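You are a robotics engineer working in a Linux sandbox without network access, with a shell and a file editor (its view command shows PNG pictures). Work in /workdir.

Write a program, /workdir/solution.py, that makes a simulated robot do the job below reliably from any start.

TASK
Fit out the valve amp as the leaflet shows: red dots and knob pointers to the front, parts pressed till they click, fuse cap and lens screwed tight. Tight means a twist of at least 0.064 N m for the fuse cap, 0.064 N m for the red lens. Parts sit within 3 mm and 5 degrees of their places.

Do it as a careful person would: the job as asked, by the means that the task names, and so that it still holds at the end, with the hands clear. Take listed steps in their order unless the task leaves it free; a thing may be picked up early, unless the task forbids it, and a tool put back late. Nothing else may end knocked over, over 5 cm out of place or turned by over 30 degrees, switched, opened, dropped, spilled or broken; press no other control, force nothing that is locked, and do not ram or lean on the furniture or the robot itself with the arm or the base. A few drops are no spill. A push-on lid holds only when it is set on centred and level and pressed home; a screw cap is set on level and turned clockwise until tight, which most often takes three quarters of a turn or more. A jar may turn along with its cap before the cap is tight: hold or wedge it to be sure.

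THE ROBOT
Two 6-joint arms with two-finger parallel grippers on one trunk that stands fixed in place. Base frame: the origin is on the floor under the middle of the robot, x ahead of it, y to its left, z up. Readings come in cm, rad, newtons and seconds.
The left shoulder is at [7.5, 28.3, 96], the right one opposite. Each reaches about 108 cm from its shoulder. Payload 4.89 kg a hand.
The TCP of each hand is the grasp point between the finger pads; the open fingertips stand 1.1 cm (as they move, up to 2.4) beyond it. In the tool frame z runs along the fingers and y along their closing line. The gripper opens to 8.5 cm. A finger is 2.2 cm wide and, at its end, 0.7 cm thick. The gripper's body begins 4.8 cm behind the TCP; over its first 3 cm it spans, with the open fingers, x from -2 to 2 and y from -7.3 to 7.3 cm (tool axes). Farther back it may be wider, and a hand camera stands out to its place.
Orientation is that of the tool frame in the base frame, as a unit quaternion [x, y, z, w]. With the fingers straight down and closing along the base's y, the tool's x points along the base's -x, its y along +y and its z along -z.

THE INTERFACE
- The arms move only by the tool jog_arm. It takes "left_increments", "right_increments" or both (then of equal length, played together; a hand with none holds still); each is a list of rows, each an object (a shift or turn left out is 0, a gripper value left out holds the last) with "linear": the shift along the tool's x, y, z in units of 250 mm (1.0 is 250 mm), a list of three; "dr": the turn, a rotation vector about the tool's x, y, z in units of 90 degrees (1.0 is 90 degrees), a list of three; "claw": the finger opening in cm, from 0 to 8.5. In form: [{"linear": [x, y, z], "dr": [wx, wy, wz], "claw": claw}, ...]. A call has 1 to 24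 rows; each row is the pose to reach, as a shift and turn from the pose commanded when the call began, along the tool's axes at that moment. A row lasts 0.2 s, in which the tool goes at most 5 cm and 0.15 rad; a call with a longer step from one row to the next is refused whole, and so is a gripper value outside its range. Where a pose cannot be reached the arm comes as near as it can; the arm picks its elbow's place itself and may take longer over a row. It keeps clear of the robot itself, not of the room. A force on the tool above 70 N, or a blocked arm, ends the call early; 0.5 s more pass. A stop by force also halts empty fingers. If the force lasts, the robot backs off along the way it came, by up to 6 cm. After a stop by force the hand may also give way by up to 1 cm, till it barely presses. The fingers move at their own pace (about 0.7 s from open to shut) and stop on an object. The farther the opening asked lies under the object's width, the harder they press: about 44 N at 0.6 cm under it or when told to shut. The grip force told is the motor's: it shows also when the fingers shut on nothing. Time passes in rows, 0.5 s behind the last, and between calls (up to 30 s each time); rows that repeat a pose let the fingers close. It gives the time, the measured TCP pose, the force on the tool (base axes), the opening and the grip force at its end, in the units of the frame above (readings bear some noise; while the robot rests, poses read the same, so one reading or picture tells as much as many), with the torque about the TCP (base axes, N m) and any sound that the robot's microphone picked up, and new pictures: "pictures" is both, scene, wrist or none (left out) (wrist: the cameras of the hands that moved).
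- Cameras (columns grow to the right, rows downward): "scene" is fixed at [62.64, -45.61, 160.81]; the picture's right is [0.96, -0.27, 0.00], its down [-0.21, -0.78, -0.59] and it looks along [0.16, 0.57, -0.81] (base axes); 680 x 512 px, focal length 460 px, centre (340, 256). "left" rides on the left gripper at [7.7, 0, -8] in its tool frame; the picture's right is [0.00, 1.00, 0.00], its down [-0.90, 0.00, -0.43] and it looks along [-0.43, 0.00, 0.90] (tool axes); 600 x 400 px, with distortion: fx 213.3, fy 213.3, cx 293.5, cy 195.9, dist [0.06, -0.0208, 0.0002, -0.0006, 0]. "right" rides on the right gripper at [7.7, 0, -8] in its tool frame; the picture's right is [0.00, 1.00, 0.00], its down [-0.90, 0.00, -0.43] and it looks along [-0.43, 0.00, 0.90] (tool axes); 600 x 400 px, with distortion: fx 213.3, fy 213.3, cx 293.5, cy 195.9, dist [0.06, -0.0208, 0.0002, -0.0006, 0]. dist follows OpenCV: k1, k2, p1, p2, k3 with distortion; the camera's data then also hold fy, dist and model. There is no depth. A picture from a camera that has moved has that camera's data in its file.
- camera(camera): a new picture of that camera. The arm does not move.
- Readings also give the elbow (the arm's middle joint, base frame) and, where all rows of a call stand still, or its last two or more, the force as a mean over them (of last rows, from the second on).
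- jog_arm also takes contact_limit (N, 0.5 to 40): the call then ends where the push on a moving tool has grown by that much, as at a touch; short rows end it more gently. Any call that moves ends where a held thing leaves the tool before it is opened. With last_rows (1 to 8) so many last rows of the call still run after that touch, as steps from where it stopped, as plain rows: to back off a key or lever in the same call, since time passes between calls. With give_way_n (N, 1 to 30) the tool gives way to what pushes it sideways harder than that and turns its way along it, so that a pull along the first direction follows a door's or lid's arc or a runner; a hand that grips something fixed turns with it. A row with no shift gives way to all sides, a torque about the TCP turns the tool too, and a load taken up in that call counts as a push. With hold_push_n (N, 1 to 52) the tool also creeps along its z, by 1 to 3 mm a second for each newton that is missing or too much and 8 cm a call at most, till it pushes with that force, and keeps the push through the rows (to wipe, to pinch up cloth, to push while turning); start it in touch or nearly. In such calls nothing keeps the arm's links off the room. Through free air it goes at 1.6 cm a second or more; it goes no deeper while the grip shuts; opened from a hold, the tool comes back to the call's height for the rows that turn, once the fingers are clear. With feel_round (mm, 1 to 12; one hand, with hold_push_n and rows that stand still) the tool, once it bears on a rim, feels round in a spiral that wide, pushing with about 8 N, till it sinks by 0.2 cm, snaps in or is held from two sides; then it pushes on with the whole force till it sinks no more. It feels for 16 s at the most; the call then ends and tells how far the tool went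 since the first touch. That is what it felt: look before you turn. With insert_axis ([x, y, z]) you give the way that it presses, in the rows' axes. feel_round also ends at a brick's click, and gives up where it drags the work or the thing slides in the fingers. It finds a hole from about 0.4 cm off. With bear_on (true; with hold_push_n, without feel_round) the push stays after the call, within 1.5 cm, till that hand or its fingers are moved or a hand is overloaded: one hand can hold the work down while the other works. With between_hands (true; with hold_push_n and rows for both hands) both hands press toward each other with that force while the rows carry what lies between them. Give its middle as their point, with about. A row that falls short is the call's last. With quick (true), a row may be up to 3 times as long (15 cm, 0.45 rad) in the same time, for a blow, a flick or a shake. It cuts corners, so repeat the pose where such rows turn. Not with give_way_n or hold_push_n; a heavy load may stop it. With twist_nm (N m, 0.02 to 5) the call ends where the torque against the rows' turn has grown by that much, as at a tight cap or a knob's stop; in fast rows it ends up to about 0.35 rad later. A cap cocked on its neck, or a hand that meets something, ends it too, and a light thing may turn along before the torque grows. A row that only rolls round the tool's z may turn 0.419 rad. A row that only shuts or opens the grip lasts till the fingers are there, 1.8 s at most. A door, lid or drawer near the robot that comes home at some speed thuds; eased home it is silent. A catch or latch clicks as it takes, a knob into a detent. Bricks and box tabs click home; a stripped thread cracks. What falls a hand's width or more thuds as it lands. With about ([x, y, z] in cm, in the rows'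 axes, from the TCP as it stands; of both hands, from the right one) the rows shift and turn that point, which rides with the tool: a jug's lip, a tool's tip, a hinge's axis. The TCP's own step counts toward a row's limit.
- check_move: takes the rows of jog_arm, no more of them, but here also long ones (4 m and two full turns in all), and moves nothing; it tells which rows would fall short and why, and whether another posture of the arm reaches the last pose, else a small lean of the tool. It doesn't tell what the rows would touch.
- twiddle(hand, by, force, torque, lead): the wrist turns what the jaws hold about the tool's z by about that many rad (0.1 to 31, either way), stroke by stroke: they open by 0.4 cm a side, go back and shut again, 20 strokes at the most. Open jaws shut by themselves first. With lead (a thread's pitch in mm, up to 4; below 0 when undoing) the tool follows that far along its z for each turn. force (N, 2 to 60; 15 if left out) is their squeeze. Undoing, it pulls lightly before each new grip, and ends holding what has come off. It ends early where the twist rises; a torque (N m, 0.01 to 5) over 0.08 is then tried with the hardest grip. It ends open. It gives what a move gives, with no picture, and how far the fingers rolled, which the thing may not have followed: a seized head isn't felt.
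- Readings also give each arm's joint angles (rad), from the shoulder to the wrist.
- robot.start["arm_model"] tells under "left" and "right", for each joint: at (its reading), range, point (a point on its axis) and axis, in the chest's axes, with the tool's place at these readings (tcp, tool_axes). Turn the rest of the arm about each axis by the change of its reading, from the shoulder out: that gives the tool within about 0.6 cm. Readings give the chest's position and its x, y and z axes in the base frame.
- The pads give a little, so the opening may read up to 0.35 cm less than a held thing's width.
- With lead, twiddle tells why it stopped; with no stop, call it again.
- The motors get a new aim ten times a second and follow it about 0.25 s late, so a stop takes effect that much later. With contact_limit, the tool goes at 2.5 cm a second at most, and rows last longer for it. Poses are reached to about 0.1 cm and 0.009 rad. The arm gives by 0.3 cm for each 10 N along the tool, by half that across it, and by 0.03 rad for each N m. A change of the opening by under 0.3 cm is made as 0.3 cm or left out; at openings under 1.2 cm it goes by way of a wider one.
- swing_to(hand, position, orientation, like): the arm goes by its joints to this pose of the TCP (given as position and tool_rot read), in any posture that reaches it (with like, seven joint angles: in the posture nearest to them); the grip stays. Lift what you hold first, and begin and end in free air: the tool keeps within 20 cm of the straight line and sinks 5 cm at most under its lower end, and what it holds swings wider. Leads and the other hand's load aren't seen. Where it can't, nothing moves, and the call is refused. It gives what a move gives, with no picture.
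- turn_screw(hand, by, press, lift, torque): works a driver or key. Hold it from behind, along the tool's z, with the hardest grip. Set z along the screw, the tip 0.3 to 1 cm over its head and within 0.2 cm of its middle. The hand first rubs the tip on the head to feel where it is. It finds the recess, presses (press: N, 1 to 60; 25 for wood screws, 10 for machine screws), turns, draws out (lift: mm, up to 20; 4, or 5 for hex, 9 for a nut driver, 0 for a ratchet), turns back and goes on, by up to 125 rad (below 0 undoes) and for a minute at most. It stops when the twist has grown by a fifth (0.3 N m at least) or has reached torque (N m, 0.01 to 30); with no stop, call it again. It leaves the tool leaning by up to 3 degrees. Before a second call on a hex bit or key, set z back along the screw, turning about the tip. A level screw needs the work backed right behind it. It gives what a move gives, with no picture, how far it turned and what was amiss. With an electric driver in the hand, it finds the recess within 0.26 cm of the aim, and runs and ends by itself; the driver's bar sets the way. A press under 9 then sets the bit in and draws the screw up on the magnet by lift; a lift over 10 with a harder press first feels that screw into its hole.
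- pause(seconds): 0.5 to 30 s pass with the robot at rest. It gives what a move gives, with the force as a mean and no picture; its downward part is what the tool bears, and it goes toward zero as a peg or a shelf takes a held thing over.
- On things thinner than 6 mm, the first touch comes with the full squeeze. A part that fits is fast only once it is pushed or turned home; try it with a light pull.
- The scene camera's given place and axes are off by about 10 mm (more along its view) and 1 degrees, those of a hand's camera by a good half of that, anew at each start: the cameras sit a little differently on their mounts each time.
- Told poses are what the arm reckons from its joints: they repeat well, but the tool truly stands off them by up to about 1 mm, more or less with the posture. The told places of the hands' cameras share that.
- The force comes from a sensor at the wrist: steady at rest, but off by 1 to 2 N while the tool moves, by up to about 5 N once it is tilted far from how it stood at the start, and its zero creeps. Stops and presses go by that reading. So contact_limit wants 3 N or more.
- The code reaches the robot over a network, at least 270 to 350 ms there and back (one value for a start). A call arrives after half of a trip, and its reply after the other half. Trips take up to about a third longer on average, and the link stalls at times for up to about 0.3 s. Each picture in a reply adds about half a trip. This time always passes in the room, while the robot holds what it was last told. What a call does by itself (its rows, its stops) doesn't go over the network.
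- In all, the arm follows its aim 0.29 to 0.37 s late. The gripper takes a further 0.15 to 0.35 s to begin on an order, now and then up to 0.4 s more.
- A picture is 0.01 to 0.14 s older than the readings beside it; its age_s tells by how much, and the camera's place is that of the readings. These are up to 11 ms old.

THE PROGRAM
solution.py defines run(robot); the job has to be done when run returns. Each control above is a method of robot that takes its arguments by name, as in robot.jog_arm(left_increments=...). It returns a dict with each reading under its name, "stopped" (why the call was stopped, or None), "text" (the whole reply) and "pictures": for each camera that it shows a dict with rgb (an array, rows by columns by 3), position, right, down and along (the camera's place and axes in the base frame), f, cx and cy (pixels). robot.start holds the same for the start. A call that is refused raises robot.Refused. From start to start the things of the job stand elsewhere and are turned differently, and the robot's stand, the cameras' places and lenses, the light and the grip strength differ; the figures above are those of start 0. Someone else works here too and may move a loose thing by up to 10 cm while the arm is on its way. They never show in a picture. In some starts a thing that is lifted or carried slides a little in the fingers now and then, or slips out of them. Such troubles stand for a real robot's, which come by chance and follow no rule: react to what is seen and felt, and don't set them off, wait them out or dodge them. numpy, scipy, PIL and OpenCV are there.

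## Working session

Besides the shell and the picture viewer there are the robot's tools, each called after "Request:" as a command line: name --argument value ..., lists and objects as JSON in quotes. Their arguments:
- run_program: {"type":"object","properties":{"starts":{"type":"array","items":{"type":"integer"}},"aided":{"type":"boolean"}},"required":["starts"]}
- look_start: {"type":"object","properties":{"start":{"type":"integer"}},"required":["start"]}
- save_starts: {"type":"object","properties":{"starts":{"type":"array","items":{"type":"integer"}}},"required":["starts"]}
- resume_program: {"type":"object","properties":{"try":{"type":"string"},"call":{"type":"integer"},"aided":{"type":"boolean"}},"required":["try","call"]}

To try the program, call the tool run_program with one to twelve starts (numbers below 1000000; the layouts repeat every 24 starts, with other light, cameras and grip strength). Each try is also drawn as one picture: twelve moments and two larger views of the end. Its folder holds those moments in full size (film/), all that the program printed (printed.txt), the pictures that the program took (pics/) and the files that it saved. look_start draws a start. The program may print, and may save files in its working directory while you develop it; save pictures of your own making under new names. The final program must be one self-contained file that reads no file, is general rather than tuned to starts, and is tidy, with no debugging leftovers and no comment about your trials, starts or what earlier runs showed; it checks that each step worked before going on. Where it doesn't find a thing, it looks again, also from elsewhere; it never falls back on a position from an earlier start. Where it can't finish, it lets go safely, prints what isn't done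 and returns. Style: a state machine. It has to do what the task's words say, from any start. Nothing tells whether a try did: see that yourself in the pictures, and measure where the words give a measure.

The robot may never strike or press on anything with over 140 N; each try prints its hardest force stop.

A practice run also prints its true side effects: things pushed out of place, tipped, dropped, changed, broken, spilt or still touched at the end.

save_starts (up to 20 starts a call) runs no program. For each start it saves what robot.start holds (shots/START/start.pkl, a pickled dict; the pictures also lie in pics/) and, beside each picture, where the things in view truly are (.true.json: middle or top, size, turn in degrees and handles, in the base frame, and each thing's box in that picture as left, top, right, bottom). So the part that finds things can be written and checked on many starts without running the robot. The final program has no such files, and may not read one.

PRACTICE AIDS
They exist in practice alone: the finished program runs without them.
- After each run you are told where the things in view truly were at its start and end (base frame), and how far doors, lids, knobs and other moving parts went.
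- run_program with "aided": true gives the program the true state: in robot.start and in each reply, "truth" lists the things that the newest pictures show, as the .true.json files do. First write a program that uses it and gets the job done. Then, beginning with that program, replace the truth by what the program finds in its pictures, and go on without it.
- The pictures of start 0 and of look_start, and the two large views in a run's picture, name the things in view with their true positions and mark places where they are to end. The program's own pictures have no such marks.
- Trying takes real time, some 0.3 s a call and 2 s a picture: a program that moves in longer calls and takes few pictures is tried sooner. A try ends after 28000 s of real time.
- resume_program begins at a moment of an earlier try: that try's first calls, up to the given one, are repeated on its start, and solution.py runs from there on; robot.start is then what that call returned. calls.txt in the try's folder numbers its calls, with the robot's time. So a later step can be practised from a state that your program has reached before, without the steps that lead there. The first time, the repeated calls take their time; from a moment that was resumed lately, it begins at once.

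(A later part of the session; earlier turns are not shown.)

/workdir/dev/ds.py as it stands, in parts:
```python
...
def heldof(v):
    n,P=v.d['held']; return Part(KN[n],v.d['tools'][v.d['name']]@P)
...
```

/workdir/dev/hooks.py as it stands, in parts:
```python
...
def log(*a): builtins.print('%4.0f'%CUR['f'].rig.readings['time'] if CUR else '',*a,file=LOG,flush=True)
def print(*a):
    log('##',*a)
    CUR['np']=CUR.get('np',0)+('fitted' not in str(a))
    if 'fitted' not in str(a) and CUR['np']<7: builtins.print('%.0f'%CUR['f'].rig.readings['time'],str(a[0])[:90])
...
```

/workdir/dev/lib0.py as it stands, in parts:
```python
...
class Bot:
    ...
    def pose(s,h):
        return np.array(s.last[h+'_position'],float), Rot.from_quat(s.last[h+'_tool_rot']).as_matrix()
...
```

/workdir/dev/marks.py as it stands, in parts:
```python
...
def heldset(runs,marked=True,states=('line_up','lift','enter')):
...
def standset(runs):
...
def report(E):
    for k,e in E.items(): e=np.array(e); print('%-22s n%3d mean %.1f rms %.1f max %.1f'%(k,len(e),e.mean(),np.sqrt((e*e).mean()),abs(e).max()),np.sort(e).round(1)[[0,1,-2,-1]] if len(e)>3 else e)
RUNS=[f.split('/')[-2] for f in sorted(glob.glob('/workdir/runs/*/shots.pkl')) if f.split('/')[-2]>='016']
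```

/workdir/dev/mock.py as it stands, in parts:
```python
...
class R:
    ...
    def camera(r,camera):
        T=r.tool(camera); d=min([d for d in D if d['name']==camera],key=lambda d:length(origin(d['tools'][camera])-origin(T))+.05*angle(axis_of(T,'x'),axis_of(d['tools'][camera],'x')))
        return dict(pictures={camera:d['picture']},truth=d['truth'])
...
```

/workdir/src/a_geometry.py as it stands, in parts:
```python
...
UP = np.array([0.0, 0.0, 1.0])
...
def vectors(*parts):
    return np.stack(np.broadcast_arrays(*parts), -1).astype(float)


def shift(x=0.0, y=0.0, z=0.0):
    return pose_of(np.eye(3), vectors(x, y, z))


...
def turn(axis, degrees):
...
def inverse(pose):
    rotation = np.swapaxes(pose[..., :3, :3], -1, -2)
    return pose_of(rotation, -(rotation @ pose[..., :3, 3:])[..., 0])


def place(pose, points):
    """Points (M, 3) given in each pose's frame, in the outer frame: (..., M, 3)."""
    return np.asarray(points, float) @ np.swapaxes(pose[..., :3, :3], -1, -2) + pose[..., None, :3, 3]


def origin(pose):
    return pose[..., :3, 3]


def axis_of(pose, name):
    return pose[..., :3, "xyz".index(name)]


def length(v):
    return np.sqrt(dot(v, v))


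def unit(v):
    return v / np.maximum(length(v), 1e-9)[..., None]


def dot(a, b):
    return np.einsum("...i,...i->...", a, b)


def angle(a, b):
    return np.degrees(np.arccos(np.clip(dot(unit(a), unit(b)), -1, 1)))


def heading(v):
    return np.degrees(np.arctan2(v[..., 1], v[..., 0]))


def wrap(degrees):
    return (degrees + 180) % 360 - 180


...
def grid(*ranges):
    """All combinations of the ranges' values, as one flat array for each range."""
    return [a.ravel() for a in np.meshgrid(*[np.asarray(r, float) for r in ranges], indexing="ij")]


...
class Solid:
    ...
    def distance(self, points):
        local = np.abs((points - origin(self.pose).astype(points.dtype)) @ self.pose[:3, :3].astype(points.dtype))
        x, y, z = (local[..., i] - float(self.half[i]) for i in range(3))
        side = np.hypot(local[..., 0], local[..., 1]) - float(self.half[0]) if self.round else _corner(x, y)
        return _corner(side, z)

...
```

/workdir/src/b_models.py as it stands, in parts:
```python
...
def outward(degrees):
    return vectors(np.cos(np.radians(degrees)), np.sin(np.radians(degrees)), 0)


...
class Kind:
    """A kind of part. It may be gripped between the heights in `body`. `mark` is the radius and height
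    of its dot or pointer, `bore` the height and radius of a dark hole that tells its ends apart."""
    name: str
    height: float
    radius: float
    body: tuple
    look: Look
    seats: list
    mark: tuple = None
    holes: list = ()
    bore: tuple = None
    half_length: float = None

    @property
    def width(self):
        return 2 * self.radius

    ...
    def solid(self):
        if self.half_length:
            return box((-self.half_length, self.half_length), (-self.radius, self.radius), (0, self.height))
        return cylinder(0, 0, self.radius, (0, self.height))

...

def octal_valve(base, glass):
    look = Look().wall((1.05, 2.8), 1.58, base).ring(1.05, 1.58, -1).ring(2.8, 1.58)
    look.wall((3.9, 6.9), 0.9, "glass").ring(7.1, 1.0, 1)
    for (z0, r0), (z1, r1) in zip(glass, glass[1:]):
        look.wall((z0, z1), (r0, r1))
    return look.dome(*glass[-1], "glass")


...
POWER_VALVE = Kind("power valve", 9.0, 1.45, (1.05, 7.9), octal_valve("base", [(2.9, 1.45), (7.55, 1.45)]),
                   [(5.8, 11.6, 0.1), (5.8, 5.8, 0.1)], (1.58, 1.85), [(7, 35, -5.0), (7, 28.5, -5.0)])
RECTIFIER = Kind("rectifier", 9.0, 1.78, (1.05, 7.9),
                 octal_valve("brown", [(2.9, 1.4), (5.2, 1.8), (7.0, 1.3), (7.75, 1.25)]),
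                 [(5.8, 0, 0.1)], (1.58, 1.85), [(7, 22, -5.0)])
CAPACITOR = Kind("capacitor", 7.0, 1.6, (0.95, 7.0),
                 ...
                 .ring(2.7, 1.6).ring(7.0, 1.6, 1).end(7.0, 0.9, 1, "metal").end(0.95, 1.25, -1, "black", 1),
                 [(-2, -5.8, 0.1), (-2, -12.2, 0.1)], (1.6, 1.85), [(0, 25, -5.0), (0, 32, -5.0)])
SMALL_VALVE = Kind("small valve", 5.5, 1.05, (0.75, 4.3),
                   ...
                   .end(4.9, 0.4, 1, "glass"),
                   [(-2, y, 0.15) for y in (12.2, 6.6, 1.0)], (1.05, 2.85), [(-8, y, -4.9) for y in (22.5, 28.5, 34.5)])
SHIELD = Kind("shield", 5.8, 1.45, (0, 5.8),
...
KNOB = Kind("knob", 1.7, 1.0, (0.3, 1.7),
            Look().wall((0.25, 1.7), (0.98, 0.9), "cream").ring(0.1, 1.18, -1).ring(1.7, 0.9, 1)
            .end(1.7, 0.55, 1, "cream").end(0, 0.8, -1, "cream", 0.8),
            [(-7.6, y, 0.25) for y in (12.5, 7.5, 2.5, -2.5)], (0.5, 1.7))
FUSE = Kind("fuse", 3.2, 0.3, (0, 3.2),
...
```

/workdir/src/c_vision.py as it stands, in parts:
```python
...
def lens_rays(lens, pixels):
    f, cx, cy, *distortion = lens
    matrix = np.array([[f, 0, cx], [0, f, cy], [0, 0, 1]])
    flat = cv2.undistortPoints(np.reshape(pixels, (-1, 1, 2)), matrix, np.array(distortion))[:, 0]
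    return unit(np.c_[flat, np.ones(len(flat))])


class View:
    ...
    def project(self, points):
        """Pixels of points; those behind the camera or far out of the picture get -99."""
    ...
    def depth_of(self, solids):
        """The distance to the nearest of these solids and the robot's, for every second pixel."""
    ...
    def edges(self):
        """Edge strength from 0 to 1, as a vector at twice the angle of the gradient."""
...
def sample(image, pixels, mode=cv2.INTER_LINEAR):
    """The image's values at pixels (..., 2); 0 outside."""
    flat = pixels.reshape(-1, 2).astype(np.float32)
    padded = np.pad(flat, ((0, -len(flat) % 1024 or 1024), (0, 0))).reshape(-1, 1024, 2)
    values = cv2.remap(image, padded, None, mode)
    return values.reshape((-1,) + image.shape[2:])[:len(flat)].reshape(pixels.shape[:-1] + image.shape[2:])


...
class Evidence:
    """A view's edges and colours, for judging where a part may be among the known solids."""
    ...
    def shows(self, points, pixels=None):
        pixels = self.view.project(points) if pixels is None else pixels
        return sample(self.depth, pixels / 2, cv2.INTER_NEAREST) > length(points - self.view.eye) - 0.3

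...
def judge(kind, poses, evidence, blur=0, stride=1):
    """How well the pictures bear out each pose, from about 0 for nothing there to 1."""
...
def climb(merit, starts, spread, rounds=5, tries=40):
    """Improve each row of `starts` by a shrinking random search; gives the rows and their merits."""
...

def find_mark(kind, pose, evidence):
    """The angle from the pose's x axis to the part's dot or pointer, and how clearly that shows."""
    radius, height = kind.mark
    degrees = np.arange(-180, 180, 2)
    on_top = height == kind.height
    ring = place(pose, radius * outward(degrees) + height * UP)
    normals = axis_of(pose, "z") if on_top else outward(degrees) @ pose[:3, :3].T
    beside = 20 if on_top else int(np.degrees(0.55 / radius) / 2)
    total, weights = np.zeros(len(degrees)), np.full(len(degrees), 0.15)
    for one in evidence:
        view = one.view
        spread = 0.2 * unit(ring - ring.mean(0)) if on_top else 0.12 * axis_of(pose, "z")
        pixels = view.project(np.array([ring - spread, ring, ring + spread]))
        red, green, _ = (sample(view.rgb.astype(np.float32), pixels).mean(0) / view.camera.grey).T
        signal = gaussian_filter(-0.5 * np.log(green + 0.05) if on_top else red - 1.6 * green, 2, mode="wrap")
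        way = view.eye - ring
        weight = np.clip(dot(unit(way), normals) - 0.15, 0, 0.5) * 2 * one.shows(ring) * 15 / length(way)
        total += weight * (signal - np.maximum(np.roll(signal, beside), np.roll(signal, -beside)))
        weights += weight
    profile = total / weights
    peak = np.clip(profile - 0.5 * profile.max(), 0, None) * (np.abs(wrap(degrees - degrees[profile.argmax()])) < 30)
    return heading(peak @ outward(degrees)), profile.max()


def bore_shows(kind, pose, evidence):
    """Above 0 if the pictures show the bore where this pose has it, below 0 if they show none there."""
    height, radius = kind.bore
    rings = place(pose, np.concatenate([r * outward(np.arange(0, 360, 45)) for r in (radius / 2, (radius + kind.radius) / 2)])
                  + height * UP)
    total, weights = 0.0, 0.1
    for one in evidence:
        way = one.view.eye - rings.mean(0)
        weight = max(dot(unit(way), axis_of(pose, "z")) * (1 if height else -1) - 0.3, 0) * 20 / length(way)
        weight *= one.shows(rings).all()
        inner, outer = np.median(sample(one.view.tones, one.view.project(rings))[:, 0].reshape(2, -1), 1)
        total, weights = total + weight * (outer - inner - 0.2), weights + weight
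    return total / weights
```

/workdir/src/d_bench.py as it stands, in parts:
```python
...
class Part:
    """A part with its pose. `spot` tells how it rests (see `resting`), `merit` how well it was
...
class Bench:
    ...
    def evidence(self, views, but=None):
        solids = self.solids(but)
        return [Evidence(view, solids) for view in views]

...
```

View /workdir/v/a.png

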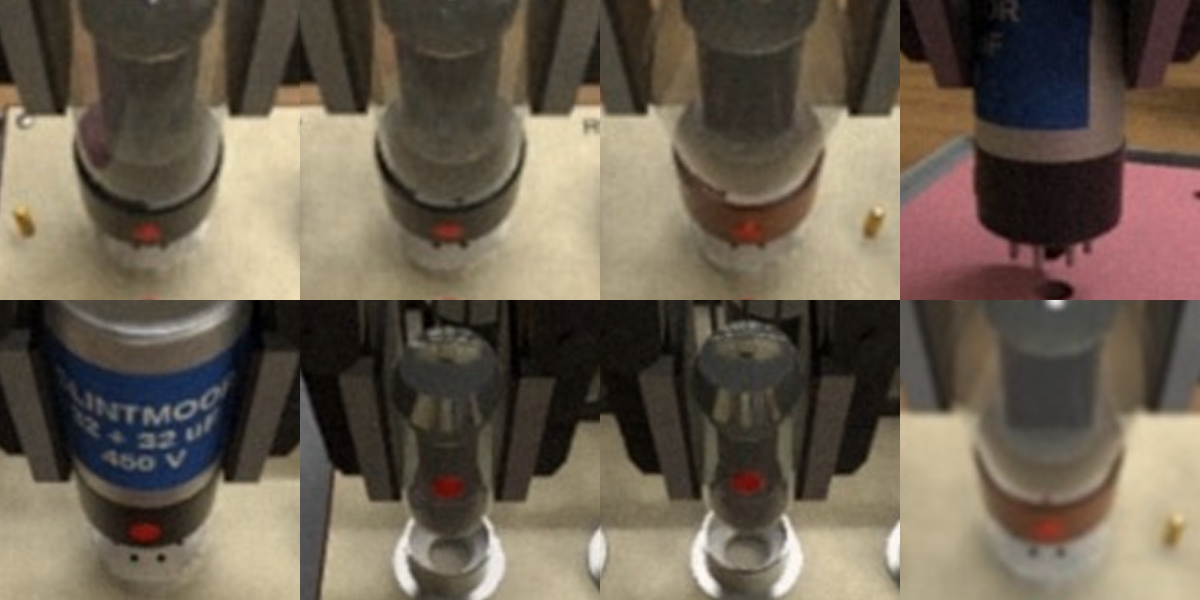

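```bash
cd /workdir && python - <<'EOF'
p='src/c_vision.py'; s=open(p).read()
a=s.index('def find_mark('); b=s.index('def bore_shows')
s=s[:a]+'''def find_mark(kind, pose, evidence):
    """The angle from the pose's x axis to the part's dot or pointer, and how clearly that shows."""
    degrees = np.arange(-180, 180)
    total, weights = np.zeros(len(degrees)), np.full(len(degrees), 0.15 * len(kind.mark))
    for (radius, height), one in product(kind.mark, evidence):
        view, ring = one.view, place(pose, radius * outward(degrees) + height * UP)
        normals = axis_of(pose, "z") if height == kind.height else outward(degrees) @ pose[:3, :3].T
        red, green, _ = (sample(view.rgb.astype(np.float32), view.project(ring)) / view.camera.grey).T
        signal = -0.5 * np.log(green + 0.05) if kind is KNOB else red - 1.6 * green
        signal = gaussian_filter(signal, np.degrees(0.05 / radius), mode="wrap")
        beside = int(np.degrees((0.25 if kind is KNOB else 0.55) / radius))
        way = view.eye - ring
        weight = np.clip(dot(unit(way), normals) - 0.15, 0, 0.5) * 2 * one.shows(ring) * 15 / length(way)
        total += weight * (signal - np.maximum(np.roll(signal, beside), np.roll(signal, -beside)))
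        weights += weight
    profile = total / weights
    peak = np.clip(profile - 0.4 * profile.max(), 0, None) * (np.abs(wrap(degrees - degrees[profile.argmax()])) < 30)
    return heading(peak @ outward(degrees)), profile.max()


def surface_points(view, solid, reach):
    """What the view shows of the solid, and of the robot within `reach` of it: pixels and their points."""
    depth = cv2.erode(view.depth_of([solid]), np.ones((3, 3)))
    pixels = np.argwhere(cv2.resize(depth, None, fx=2, fy=2, interpolation=cv2.INTER_NEAREST) < 40)[:, ::-1].astype(float)
    points = view.eye + lens_rays(view.lens, pixels) @ view.pose[:3, :3].T * sample(depth, pixels / 2, cv2.INTER_NEAREST)[:, None]
    near = solid.distance(points) < reach
    return pixels[near], points[near]


def centre_line(view, tool, part):
    """How far to the tool's side the picture shows the line about which the fingers and the part are alike."""
    pixels, points = surface_points(view, part.solid, REACHX)
    across = dot(points - origin(tool), axis_of(tool, "y"))
    upright = np.maximum(view.edges[..., 0], 0)
    strength = sample(upright, pixels) * (np.abs(across) > 0.65 * part.kind.radius)
    offsets = np.arange(-0.2, 0.2, 0.01)
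    mirrored = points + 2 * (offsets[:, None] - across)[..., None] * axis_of(tool, "y")
    profile = sample(upright, view.project(mirrored)) @ strength
    peak = np.clip(profile - (0.7 * profile.max() + 0.3 * profile.min()), 0, None) ** 2
    return peak @ offsets / peak.sum()


'''+s[b:]
open(p,'w').write(s)
p='src/b_models.py'; s=open(p).read()
s=s.replace('(5.8, 5.8, 0.1)], (1.58, 1.85),','(5.8, 5.8, 0.1)], dot_at(1.58, 1.85),').replace('[(5.8, 0, 0.1)], (1.58, 1.85),','[(5.8, 0, 0.1)], dot_at(1.58, 1.85),')
s=s.replace('(-2, -12.2, 0.1)], (1.6, 1.85),','(-2, -12.2, 0.1)], dot_at(1.6, 1.85),').replace('1.0)], (1.05, 2.85), [(-8','1.0)], dot_at(1.05, 2.85),\n                   [(-8')
s=s.replace('-2.5)], (0.5, 1.7))','-2.5)],\n            [(0.45, 1.7), (0.7, 1.7), (0.94, 1.35), (0.96, 1.0), (0.98, 0.65)])')
s=s.replace('def octal_valve(','''def dot_at(radius, height):
    return [(radius, height + off) for off in (-0.12, 0, 0.12)]


def octal_valve(''')
s=s.replace('''`mark` is the radius and height
    of its dot or pointer, `bore` the height and radius of a dark hole that tells its ends apart.''','''`mark` holds radii and heights
    on its dot or pointer, `bore` the height and radius of a dark hole that tells its ends apart.''').replace("mark: tuple = None","mark: list = None")
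open(p,'w').write(s)
EOF
cat > /tmp/t.py <<'EOF'
exec(open('dev/marks.py').read())
E={}
H=[(v,p) for v,p in heldset(RUNS) if abs(wrap(heading(axis_of(p.pose,'x'))-p.true))<25]
for REACHX in (.3,1.5):
  for v,p in H:
    ev=[Evidence(v,[])]; T=v.d['tools'][v.d['name']]
    dy=centre_line(v,T,p); P=T@shift(y=dy)@inverse(T)@p.pose
    d,c=find_mark(p.kind,P,ev)
    E.setdefault('%.1f '%REACHX+p.kind.name,[]).append(wrap(heading(axis_of(P,'x'))+d-p.true))
    E.setdefault('%.1f '%REACHX+'dy '+p.run+v.d['name'][0],[]).append(100*dy)
    if p.kind is KNOB: print(v.d['state'],dy,c,E['%.1f '%REACHX+p.kind.name][-1],p.middle-p.t['centre'])
report(dict(sorted(E.items())))
E={}
for b,G,p in standset(RUNS):
    d,c=find_mark(p.kind,p.pose,b.evidence(G)); E.setdefault('stand '+p.kind.name,[]).append(wrap(heading(axis_of(p.pose,'x'))+d-p.true)); E.setdefault('clar '+p.kind.name,[]).append(10*c)
report(E)
EOF
python /tmp/t.py
```

```text
lift -0.1872843575540176 0.17016068968575584 -29.389254312920116 [-0.09  0.02 -0.1 ]
line_up -0.002731708282377199 0.18508538263198937 -13.021938531991168 [-0.01 -0.07 -0.07]
lift -0.08770571717087591 0.29347744025780326 -7.496733844655637 [-0.04  0.04 -0.09]
line_up 0.06029163905961429 0.3635411025470651 -0.4789054324268136 [ 0.02 -0.02 -0.05]
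lift 0.012147415736511053 0.43069978645539886 -0.40095621568349316 [0.04 0.09 0.  ]
line_up 0.04160711624034793 0.4252652277941582 -0.9190676034345415 [ 0.11 -0.02 -0.12]
lift 0.017231209885536322 0.41804474292809657 -2.043317693009101 [-0.06 -0.02 -0.04]
line_up -0.018393574188932435 0.36079248983201057 -5.673227323923868 [-0.09 -0.07  0.  ]
lift -0.01048761653733231 0.20809492292942727 -8.315492509815044 [-0.09  0.02 -0.1 ]
line_up 0.021113432897112885 0.16626352002694242 -10.944798622541157 [-0.01 -0.07 -0.07]
lift -0.0005177228486511399 0.2967707799108561 -1.5609658787191165 [-0.04  0.04 -0.09]
line_up 0.04370933317255239 0.36276053202931874 -1.6068356126367007 [ 0.02 -0.02 -0.05]
lift -0.009013544047462577 0.43223054833608654 -1.936290366848226 [0.04 0.09 0.  ]
line_up 0.03236663915941189 0.4281422797680357 -1.583009693555823 [ 0.11 -0.02 -0.12]
lift 0.009629893276206194 0.41606997434698123 -2.5786260162683448 [-0.06 -0.02 -0.04]
line_up 0.047120964908789365 0.3730864942977242 -1.1766001460150335 [-0.09 -0.07  0.  ]
0.3 capacitor          n 13 mean 0.3 rms 1.1 max 2.0 [-1.8 -0.7  1.6  2. ]
0.3 dy 016_start0l     n  7 mean 3.7 rms 4.7 max 7.0 [-2.6  3.2  6.2  7. ]
0.3 dy 016_start12l    n  6 mean 3.3 rms 3.6 max 5.8 [1.5 2.1 4.4 5.8]
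0.3 dy 017_start0l     n 16 mean 4.4 rms 4.7 max 7.0 [1.2 1.9 6.9 7. ]
0.3 dy 017_start0r     n  8 mean -2.1 rms 7.8 max 18.7 [-18.7  -8.8   4.2   6. ]
0.3 dy 017_start12l    n 18 mean 5.1 rms 5.5 max 8.1 [1.1 2.  7.5 8.1]
0.3 knob               n  8 mean -7.4 rms 11.9 max 29.4 [-29.4 -13.   -0.5  -0.4]
0.3 power valve        n 12 mean -0.2 rms 0.8 max 2.3 [-2.3 -0.7  0.7  1.3]
0.3 rectifier          n  6 mean -0.0 rms 1.2 max 1.7 [-1.4 -1.3  1.1  1.7]
0.3 small valve        n 16 mean 0.7 rms 1.4 max 2.7 [-2.5 -0.2  2.   2.7]
1.5 capacitor          n 13 mean 0.6 rms 1.2 max 2.4 [-1.4 -0.5  2.3  2.4]
1.5 dy 016_start0l     n  7 mean 4.6 rms 4.8 max 5.8 [1.7 4.5 5.6 5.8]
1.5 dy 016_start12l    n  6 mean 4.4 rms 4.5 max 6.7 [3.1 3.1 5.3 6.7]
1.5 dy 017_start0l     n 16 mean 4.4 rms 4.6 max 6.1 [1.7 2.2 6.  6.1]
1.5 dy 017_start0r     n  8 mean 1.7 rms 2.7 max 4.7 [-1.  -0.9  4.4  4.7]
1.5 dy 017_start12l    n 18 mean 5.3 rms 5.6 max 9.0 [2.  2.8 8.1 9. ]
1.5 knob               n  8 mean -3.7 rms 5.1 max 10.9 [-10.9  -8.3  -1.6  -1.2]
1.5 power valve        n 12 mean 0.1 rms 0.8 max 1.9 [-1.9 -0.7  1.2  1.6]
1.5 rectifier          n  6 mean 0.6 rms 1.4 max 2.3 [-0.9 -0.6  1.7  2.3]
1.5 small valve        n 16 mean 0.3 rms 0.8 max 1.3 [-1.3 -1.   1.   1.1]
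stand power valve      n  8 mean 0.7 rms 1.5 max 2.6 [-1.7 -0.3  1.9  2.6]
clar power valve       n  8 mean 1.8 rms 1.9 max 2.4 [1.3 1.4 2.3 2.4]
stand rectifier        n  4 mean 0.1 rms 1.4 max 2.2 [-2.2  0.5  0.9  1.3]
clar rectifier         n  4 mean 1.9 rms 1.9 max 2.1 [1.4 1.8 2.1 2.1]
stand capacitor        n  8 mean 0.1 rms 3.0 max 4.5 [-4.5 -4.2  3.   3.2]
clar capacitor         n  8 mean 3.1 rms 3.3 max 5.5 [1.8 2.3 4.7 5.5]
stand small valve      n  9 mean -0.9 rms 1.2 max 2.0 [-2.  -1.7  0.   0.2]
clar small valve       n  9 mean 4.2 rms 4.3 max 5.5 [2.7 3.4 5.  5.5]
stand knob             n  4 mean -1.8 rms 2.6 max 4.3 [-4.3 -2.1 -2.   1.1]
clar knob              n  4 mean 3.3 rms 3.3 max 3.4 [3.1 3.1 3.4 3.4]
```

```bash
cd /workdir && python - <<'EOF'
p='src/c_vision.py'; s=open(p).read()
s=s.replace("surface_points(view, part.solid, REACHX)","surface_points(view, part.solid, 1.5)")
s=s.replace('''    strength = sample(upright, pixels) * (np.abs(across) > 0.65 * part.kind.radius)
''','''    from_mark = place(inverse(part.pose), points)[:, 2] - part.kind.mark[2][1]
    strength = sample(upright, pixels) * (np.abs(across) > 0.65 * part.kind.radius) * np.exp(-(from_mark / REACHX) ** 2)
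''')
open(p,'w').write(s)
EOF
cat > /tmp/t.py <<'EOF'
exec(open('dev/marks.py').read())
E={}
H=[(v,p) for v,p in heldset(RUNS) if abs(wrap(heading(axis_of(p.pose,'x'))-p.true))<25 and angle(axis_of(p.pose,'x')[:2],(v.eye-p.middle)[:2])<50]
for REACHX in (1.2,2,3.5):
  for v,p in H:
    ev=[Evidence(v,[])]; T=v.d['tools'][v.d['name']]
    dy=centre_line(v,T,p); P=T@shift(y=dy)@inverse(T)@p.pose
    d,c=find_mark(p.kind,P,ev)
    E.setdefault(p.kind.name+' %.1f '%REACHX+v.d['state'],[]).append(wrap(heading(axis_of(P,'x'))+d-p.true))
    if REACHX==2:E.setdefault('z clar '+p.kind.name,[]).append(10*c)
report(dict(sorted(E.items())))
EOF
python /tmp/t.py | grep -v lift
```

```text
capacitor 1.2 enter    n  1 mean 0.4 rms 0.4 max 0.4 [0.44]
capacitor 1.2 line_up  n  8 mean -0.1 rms 0.5 max 1.2 [-1.2 -0.4  0.3  0.4]
capacitor 2.0 enter    n  1 mean 0.7 rms 0.7 max 0.7 [0.75]
capacitor 2.0 line_up  n  8 mean 0.1 rms 0.6 max 0.9 [-0.9 -0.3  0.6  0.7]
capacitor 3.5 enter    n  1 mean 1.1 rms 1.1 max 1.1 [1.09]
capacitor 3.5 line_up  n  8 mean 0.5 rms 1.0 max 1.8 [-0.5 -0.5  1.7  1.8]
knob 1.2 line_up       n  4 mean -3.6 rms 5.4 max 10.5 [-10.5  -1.5  -1.4  -0.9]
knob 2.0 line_up       n  4 mean -3.7 rms 5.5 max 10.8 [-10.8  -1.6  -1.5  -1. ]
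knob 3.5 line_up       n  4 mean -3.8 rms 5.6 max 10.9 [-10.9  -1.6  -1.6  -1.1]
power valve 1.2 line_up n  8 mean -0.8 rms 0.9 max 1.8 [-1.8 -1.1 -0.4 -0.1]
power valve 2.0 line_up n  8 mean -0.7 rms 0.9 max 1.9 [-1.9 -1.1 -0.2 -0.1]
power valve 3.5 line_up n  8 mean -0.4 rms 0.8 max 1.9 [-1.9 -0.7  0.2  0.6]
rectifier 1.2 line_up  n  4 mean -0.4 rms 0.7 max 1.1 [-1.1 -1.   0.1  0.4]
rectifier 2.0 line_up  n  4 mean -0.4 rms 0.9 max 1.2 [-1.2 -1.   0.2  0.6]
rectifier 3.5 line_up  n  4 mean 0.1 rms 1.1 max 1.4 [-1.1 -0.8  0.9  1.4]
small valve 1.2 enter  n  1 mean 0.3 rms 0.3 max 0.3 [0.33]
small valve 1.2 line_up n  9 mean 0.0 rms 0.7 max 1.3 [-1.3 -0.6  0.9  1. ]
small valve 2.0 enter  n  1 mean 0.4 rms 0.4 max 0.4 [0.45]
small valve 2.0 line_up n  9 mean 0.2 rms 0.7 max 1.2 [-1.2 -0.5  1.   1.1]
small valve 3.5 enter  n  1 mean 0.5 rms 0.5 max 0.5 [0.52]
small valve 3.5 line_up n  9 mean 0.2 rms 0.8 max 1.1 [-1.1 -0.5  1.   1.1]
z clar capacitor       n 13 mean 5.5 rms 5.7 max 7.3 [2.3 2.6 7.1 7.3]
z clar knob            n  8 mean 3.4 rms 3.5 max 4.3 [1.6 2.1 4.3 4.3]
z clar power valve     n 12 mean 3.7 rms 3.8 max 5.0 [1.7 2.  4.8 5. ]
z clar rectifier       n  6 mean 3.2 rms 3.3 max 4.2 [1.6 2.7 3.8 4.2]
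z clar small valve     n 16 mean 6.8 rms 6.9 max 8.9 [4.3 4.9 8.5 8.9]
```

```bash
cd /workdir && python - <<'EOF'
p='src/c_vision.py'; s=open(p).read()
s=s.replace("from_mark / REACHX","from_mark / 1.5")
s=s.replace('''def bore_shows''','''def find_slip(view, tool, part, downs):
    """The held part's pose if it has slid out of the fingers or along one of `downs` (in the tool's axes),
    how much better that fits the picture than the pose it had, and how well the better of them fits."""
    evidence, pads = [Evidence(view, [])], tool @ shift(z=1.2)

    def poses(rows):
        return pads @ shift(*rows[:, :3].T) @ turn("y", rows[:, 3]) @ inverse(pads) @ part.pose

    def merit(rows, blur):
        return judge(part.kind, poses(rows), evidence, blur) - 0.02 * np.log1p((rows[:, 3] / 4) ** 2 + (rows[:, 1] / 0.15) ** 2)

    ways = [0] + [np.arctan2(x, z) for x, _, z in downs]
    far, way, tilt = grid(np.arange(0.5, 2.3, 0.15), np.linspace(min(ways), max(ways), 9), range(-12, 13, 6))
    rows = np.unique(vectors(far * np.sin(way), 0, far * np.cos(way), tilt).round(1), axis=0)
    rows = np.r_[np.zeros((1, 4)), rows[np.argsort(-merit(rows, 1))[:6]]]
    rows, merits = climb(lambda rows: merit(rows, 0), rows, [0.05, 0.04, 0.06, 1], 4)
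    best = rows[merits.argmax()] * [1, 0, 1, 1]
    return poses(best[None])[0], (merits.max() - merits[0]) * (length(best[:3]) > 0.35), merits.max()


def bore_shows''')
open(p,'w').write(s)
EOF
cat > dev/slips.py <<'EOF'
exec(open('dev/marks.py').read())
R={}; rng=np.random.default_rng(1); last=None
for v,p in heldset(sys.argv[1:] or RUNS,False,('line_up','lift')):
    T=v.d['tools'][v.d['name']]
    if v.d['state']=='lift': last=-UP@T[:3,:3]; continue
    downs=[-UP@T[:3,:3]]+([last] if last is not None else [])
    P,g,m=find_slip(v,T,p,downs); r=R.setdefault(p.kind.name,dict(null=[],m=[],gain=[],err=[])); r['null'].append(g); r['m'].append(m)
    for k in range(2):
        d=downs[rng.integers(len(downs))]*[1,0,1]*rng.uniform(.5,1.5); q=Part(p.kind,shift(*-T[:3,:3]@d)@p.pose)
        P,g,m=find_slip(v,T,q,downs); r['gain'].append(g); r['err'].append(length(origin(P)-origin(p.pose)))
for k,r in R.items():
    g,e=np.array(r['gain']),np.array(r['err'])
    print('%-12s n%d null max'%(k,len(r['null'])),np.sort(r['null'])[-3:],'merit min',np.sort(r['m'])[:2],'gain pct',np.percentile(g,[5,25,50]),'err pct',np.percentile(e,[50,80,95]))
EOF
python dev/slips.py
```

```text
power valve  n8 null max [0.   0.   0.02] merit min [0.24 0.25] gain pct [0.07 0.12 0.13] err pct [0.2  0.27 0.37]
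rectifier    n4 null max [0. 0. 0.] merit min [0.21 0.21] gain pct [0.1  0.12 0.15] err pct [0.08 0.12 0.17]
capacitor    n18 null max [0.05 0.09 0.09] merit min [0.03 0.11] gain pct [0.06 0.13 0.18] err pct [0.32 0.42 0.65]
small valve  n9 null max [0.04 0.05 0.09] merit min [0.17 0.21] gain pct [0.   0.   0.04] err pct [0.58 0.92 1.29]
shield       n49 null max [0.03 0.05 0.07] merit min [-0.04  0.1 ] gain pct [0.   0.09 0.17] err pct [0.2  0.33 0.88]
knob         n4 null max [0. 0. 0.] merit min [-0.05  0.14] gain pct [0. 0. 0.] err pct [0.91 1.04 1.17]
fuse         n1 null max [0.15] merit min [0.3] gain pct [0.   0.02 0.03] err pct [0.54 0.62 0.65]
```

```bash
cd /workdir && cat > /tmp/t.py <<'EOF'
exec(open('dev/marks.py').read())
def detail(v,s1,s2):
    t=v.tones*np.float32([1,GAIN,GAIN]); t=cv2.GaussianBlur(t,(0,0),s1)-cv2.GaussianBlur(t,(0,0),s2)
    return t/np.sqrt(cv2.GaussianBlur(dot(t,t),(0,0),s2)+.05**2)[...,None]
pairs=[];last=None
for v,p in heldset(RUNS,False,('line_up','lift')):
    if v.d['state']=='lift': last=(v,heldof(v))
    elif last and last[1].kind is p.kind and v.d['time']-last[0].d['time']<60: pairs.append((*last,v,p)); last=None
print(len(pairs))
for GAIN,s1,s2,mode in ((1.5,.5,3,'n'),(1.5,.5,1.8,'n'),(1.5,.5,3,'e'),(1.5,.5,2,'b')):
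  R={}
  for a,pa,b,pb in pairs:
    Ta,Tb=a.d['tools'][a.d['name']],b.d['tools'][b.d['name']]
    pix,pts=surface_points(a,pa.solid,.2); own=np.min([s.distance(pts) for s in a.screens],0)>.15; pix,pts=pix[own][::2],place(inverse(Ta),pts[own][::2])
    F=lambda v: detail(v,s1,s2) if mode=='n' else v.edges if mode=='e' else np.dstack([detail(v,s1,s2),2*v.edges])
    A=sample(F(a),pix); Bm=F(b); ev=Evidence(b,[])
    downs=[-UP@Ta[:3,:3],-UP@Tb[:3,:3]]; ways=[0]+[np.arctan2(x,z) for x,_,z in downs]
    far,way=grid(np.arange(-.1,2.3,.1),np.linspace(min(ways),max(ways),9)); rows=np.unique(vectors(far*np.sin(way),0,far*np.cos(way)).round(1),axis=0)
    P=place(Tb@shift(*rows.T),pts); px=b.project(P); B=sample(Bm,px)*ev.shows(P,px)[...,None]
    m=(A*B).sum((1,2))/np.sqrt((A*A).sum()*(B*B).sum((1,2))+1e-6); z=length(rows)<.25; o=length(rows)>.45
    R.setdefault(pa.kind.name,[]).append((m[z].max(),m[z].max()-m[o].max()))
  print(GAIN,s1,s2,mode)
  for k,r in R.items(): r=np.array(r); print('  %-12s n%d ncc'%(k,len(r)),np.percentile(r[:,0],[0,25,50]),'margin',np.percentile(r[:,1],[0,10,25,50]))
EOF
python /tmp/t.py
```

```text
75
1.5 0.5 3 n
  power valve  n4 ncc [0.4  0.44 0.48] margin [0.28 0.28 0.28 0.31]
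  rectifier    n2 ncc [0.5  0.52 0.53] margin [0.3  0.31 0.31 0.33]
  capacitor    n9 ncc [0.3  0.45 0.58] margin [0.01 0.06 0.13 0.37]
  small valve  n6 ncc [0.41 0.43 0.47] margin [0.29 0.3  0.32 0.35]
  shield       n49 ncc [-0.    0.13  0.27] margin [-0.34 -0.22 -0.06  0.16]
  knob         n4 ncc [0.46 0.52 0.58] margin [0.16 0.18 0.21 0.37]
  fuse         n1 ncc [0.19 0.19 0.19] margin [-0.26 -0.26 -0.26 -0.26]
1.5 0.5 1.8 n
  power valve  n4 ncc [0.37 0.41 0.45] margin [0.25 0.25 0.26 0.3 ]
  rectifier    n2 ncc [0.45 0.47 0.5 ] margin [0.32 0.33 0.34 0.35]
  capacitor    n9 ncc [0.27 0.42 0.53] margin [0.01 0.11 0.18 0.35]
  small valve  n6 ncc [0.37 0.4  0.46] margin [0.3  0.3  0.31 0.34]
  shield       n49 ncc [0.03 0.13 0.24] margin [-0.27 -0.1  -0.01  0.09]
  knob         n4 ncc [0.42 0.48 0.55] margin [0.17 0.19 0.22 0.39]
  fuse         n1 ncc [0.21 0.21 0.21] margin [-0.08 -0.08 -0.08 -0.08]
1.5 0.5 3 e
  power valve  n4 ncc [0.47 0.5  0.52] margin [0.21 0.21 0.22 0.25]
  rectifier    n2 ncc [0.52 0.53 0.55] margin [0.32 0.32 0.33 0.34]
  capacitor    n9 ncc [0.34 0.53 0.59] margin [0.01 0.08 0.14 0.29]
  small valve  n6 ncc [0.34 0.44 0.49] margin [0.16 0.19 0.23 0.31]
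  shield       n49 ncc [0.   0.57 0.6 ] margin [-0.13 -0.02  0.01  0.11]
  knob         n4 ncc [0.48 0.53 0.59] margin [0.29 0.3  0.33 0.37]
  fuse         n1 ncc [0.24 0.24 0.24] margin [-0.18 -0.18 -0.18 -0.18]
1.5 0.5 2 b
  power valve  n4 ncc [0.43 0.46 0.5 ] margin [0.23 0.23 0.24 0.27]
  rectifier    n2 ncc [0.49 0.51 0.53] margin [0.32 0.32 0.33 0.34]
  capacitor    n9 ncc [0.32 0.47 0.55] margin [0.01 0.09 0.15 0.31]
  small valve  n6 ncc [0.37 0.41 0.48] margin [0.24 0.24 0.26 0.33]
  shield       n49 ncc [0.01 0.47 0.53] margin [-0.15 -0.04  0.01  0.11]
  knob         n4 ncc [0.49 0.5  0.57] margin [0.27 0.28 0.29 0.37]
  fuse         n1 ncc [0.23 0.23 0.23] margin [-0.15 -0.15 -0.15 -0.15]
```

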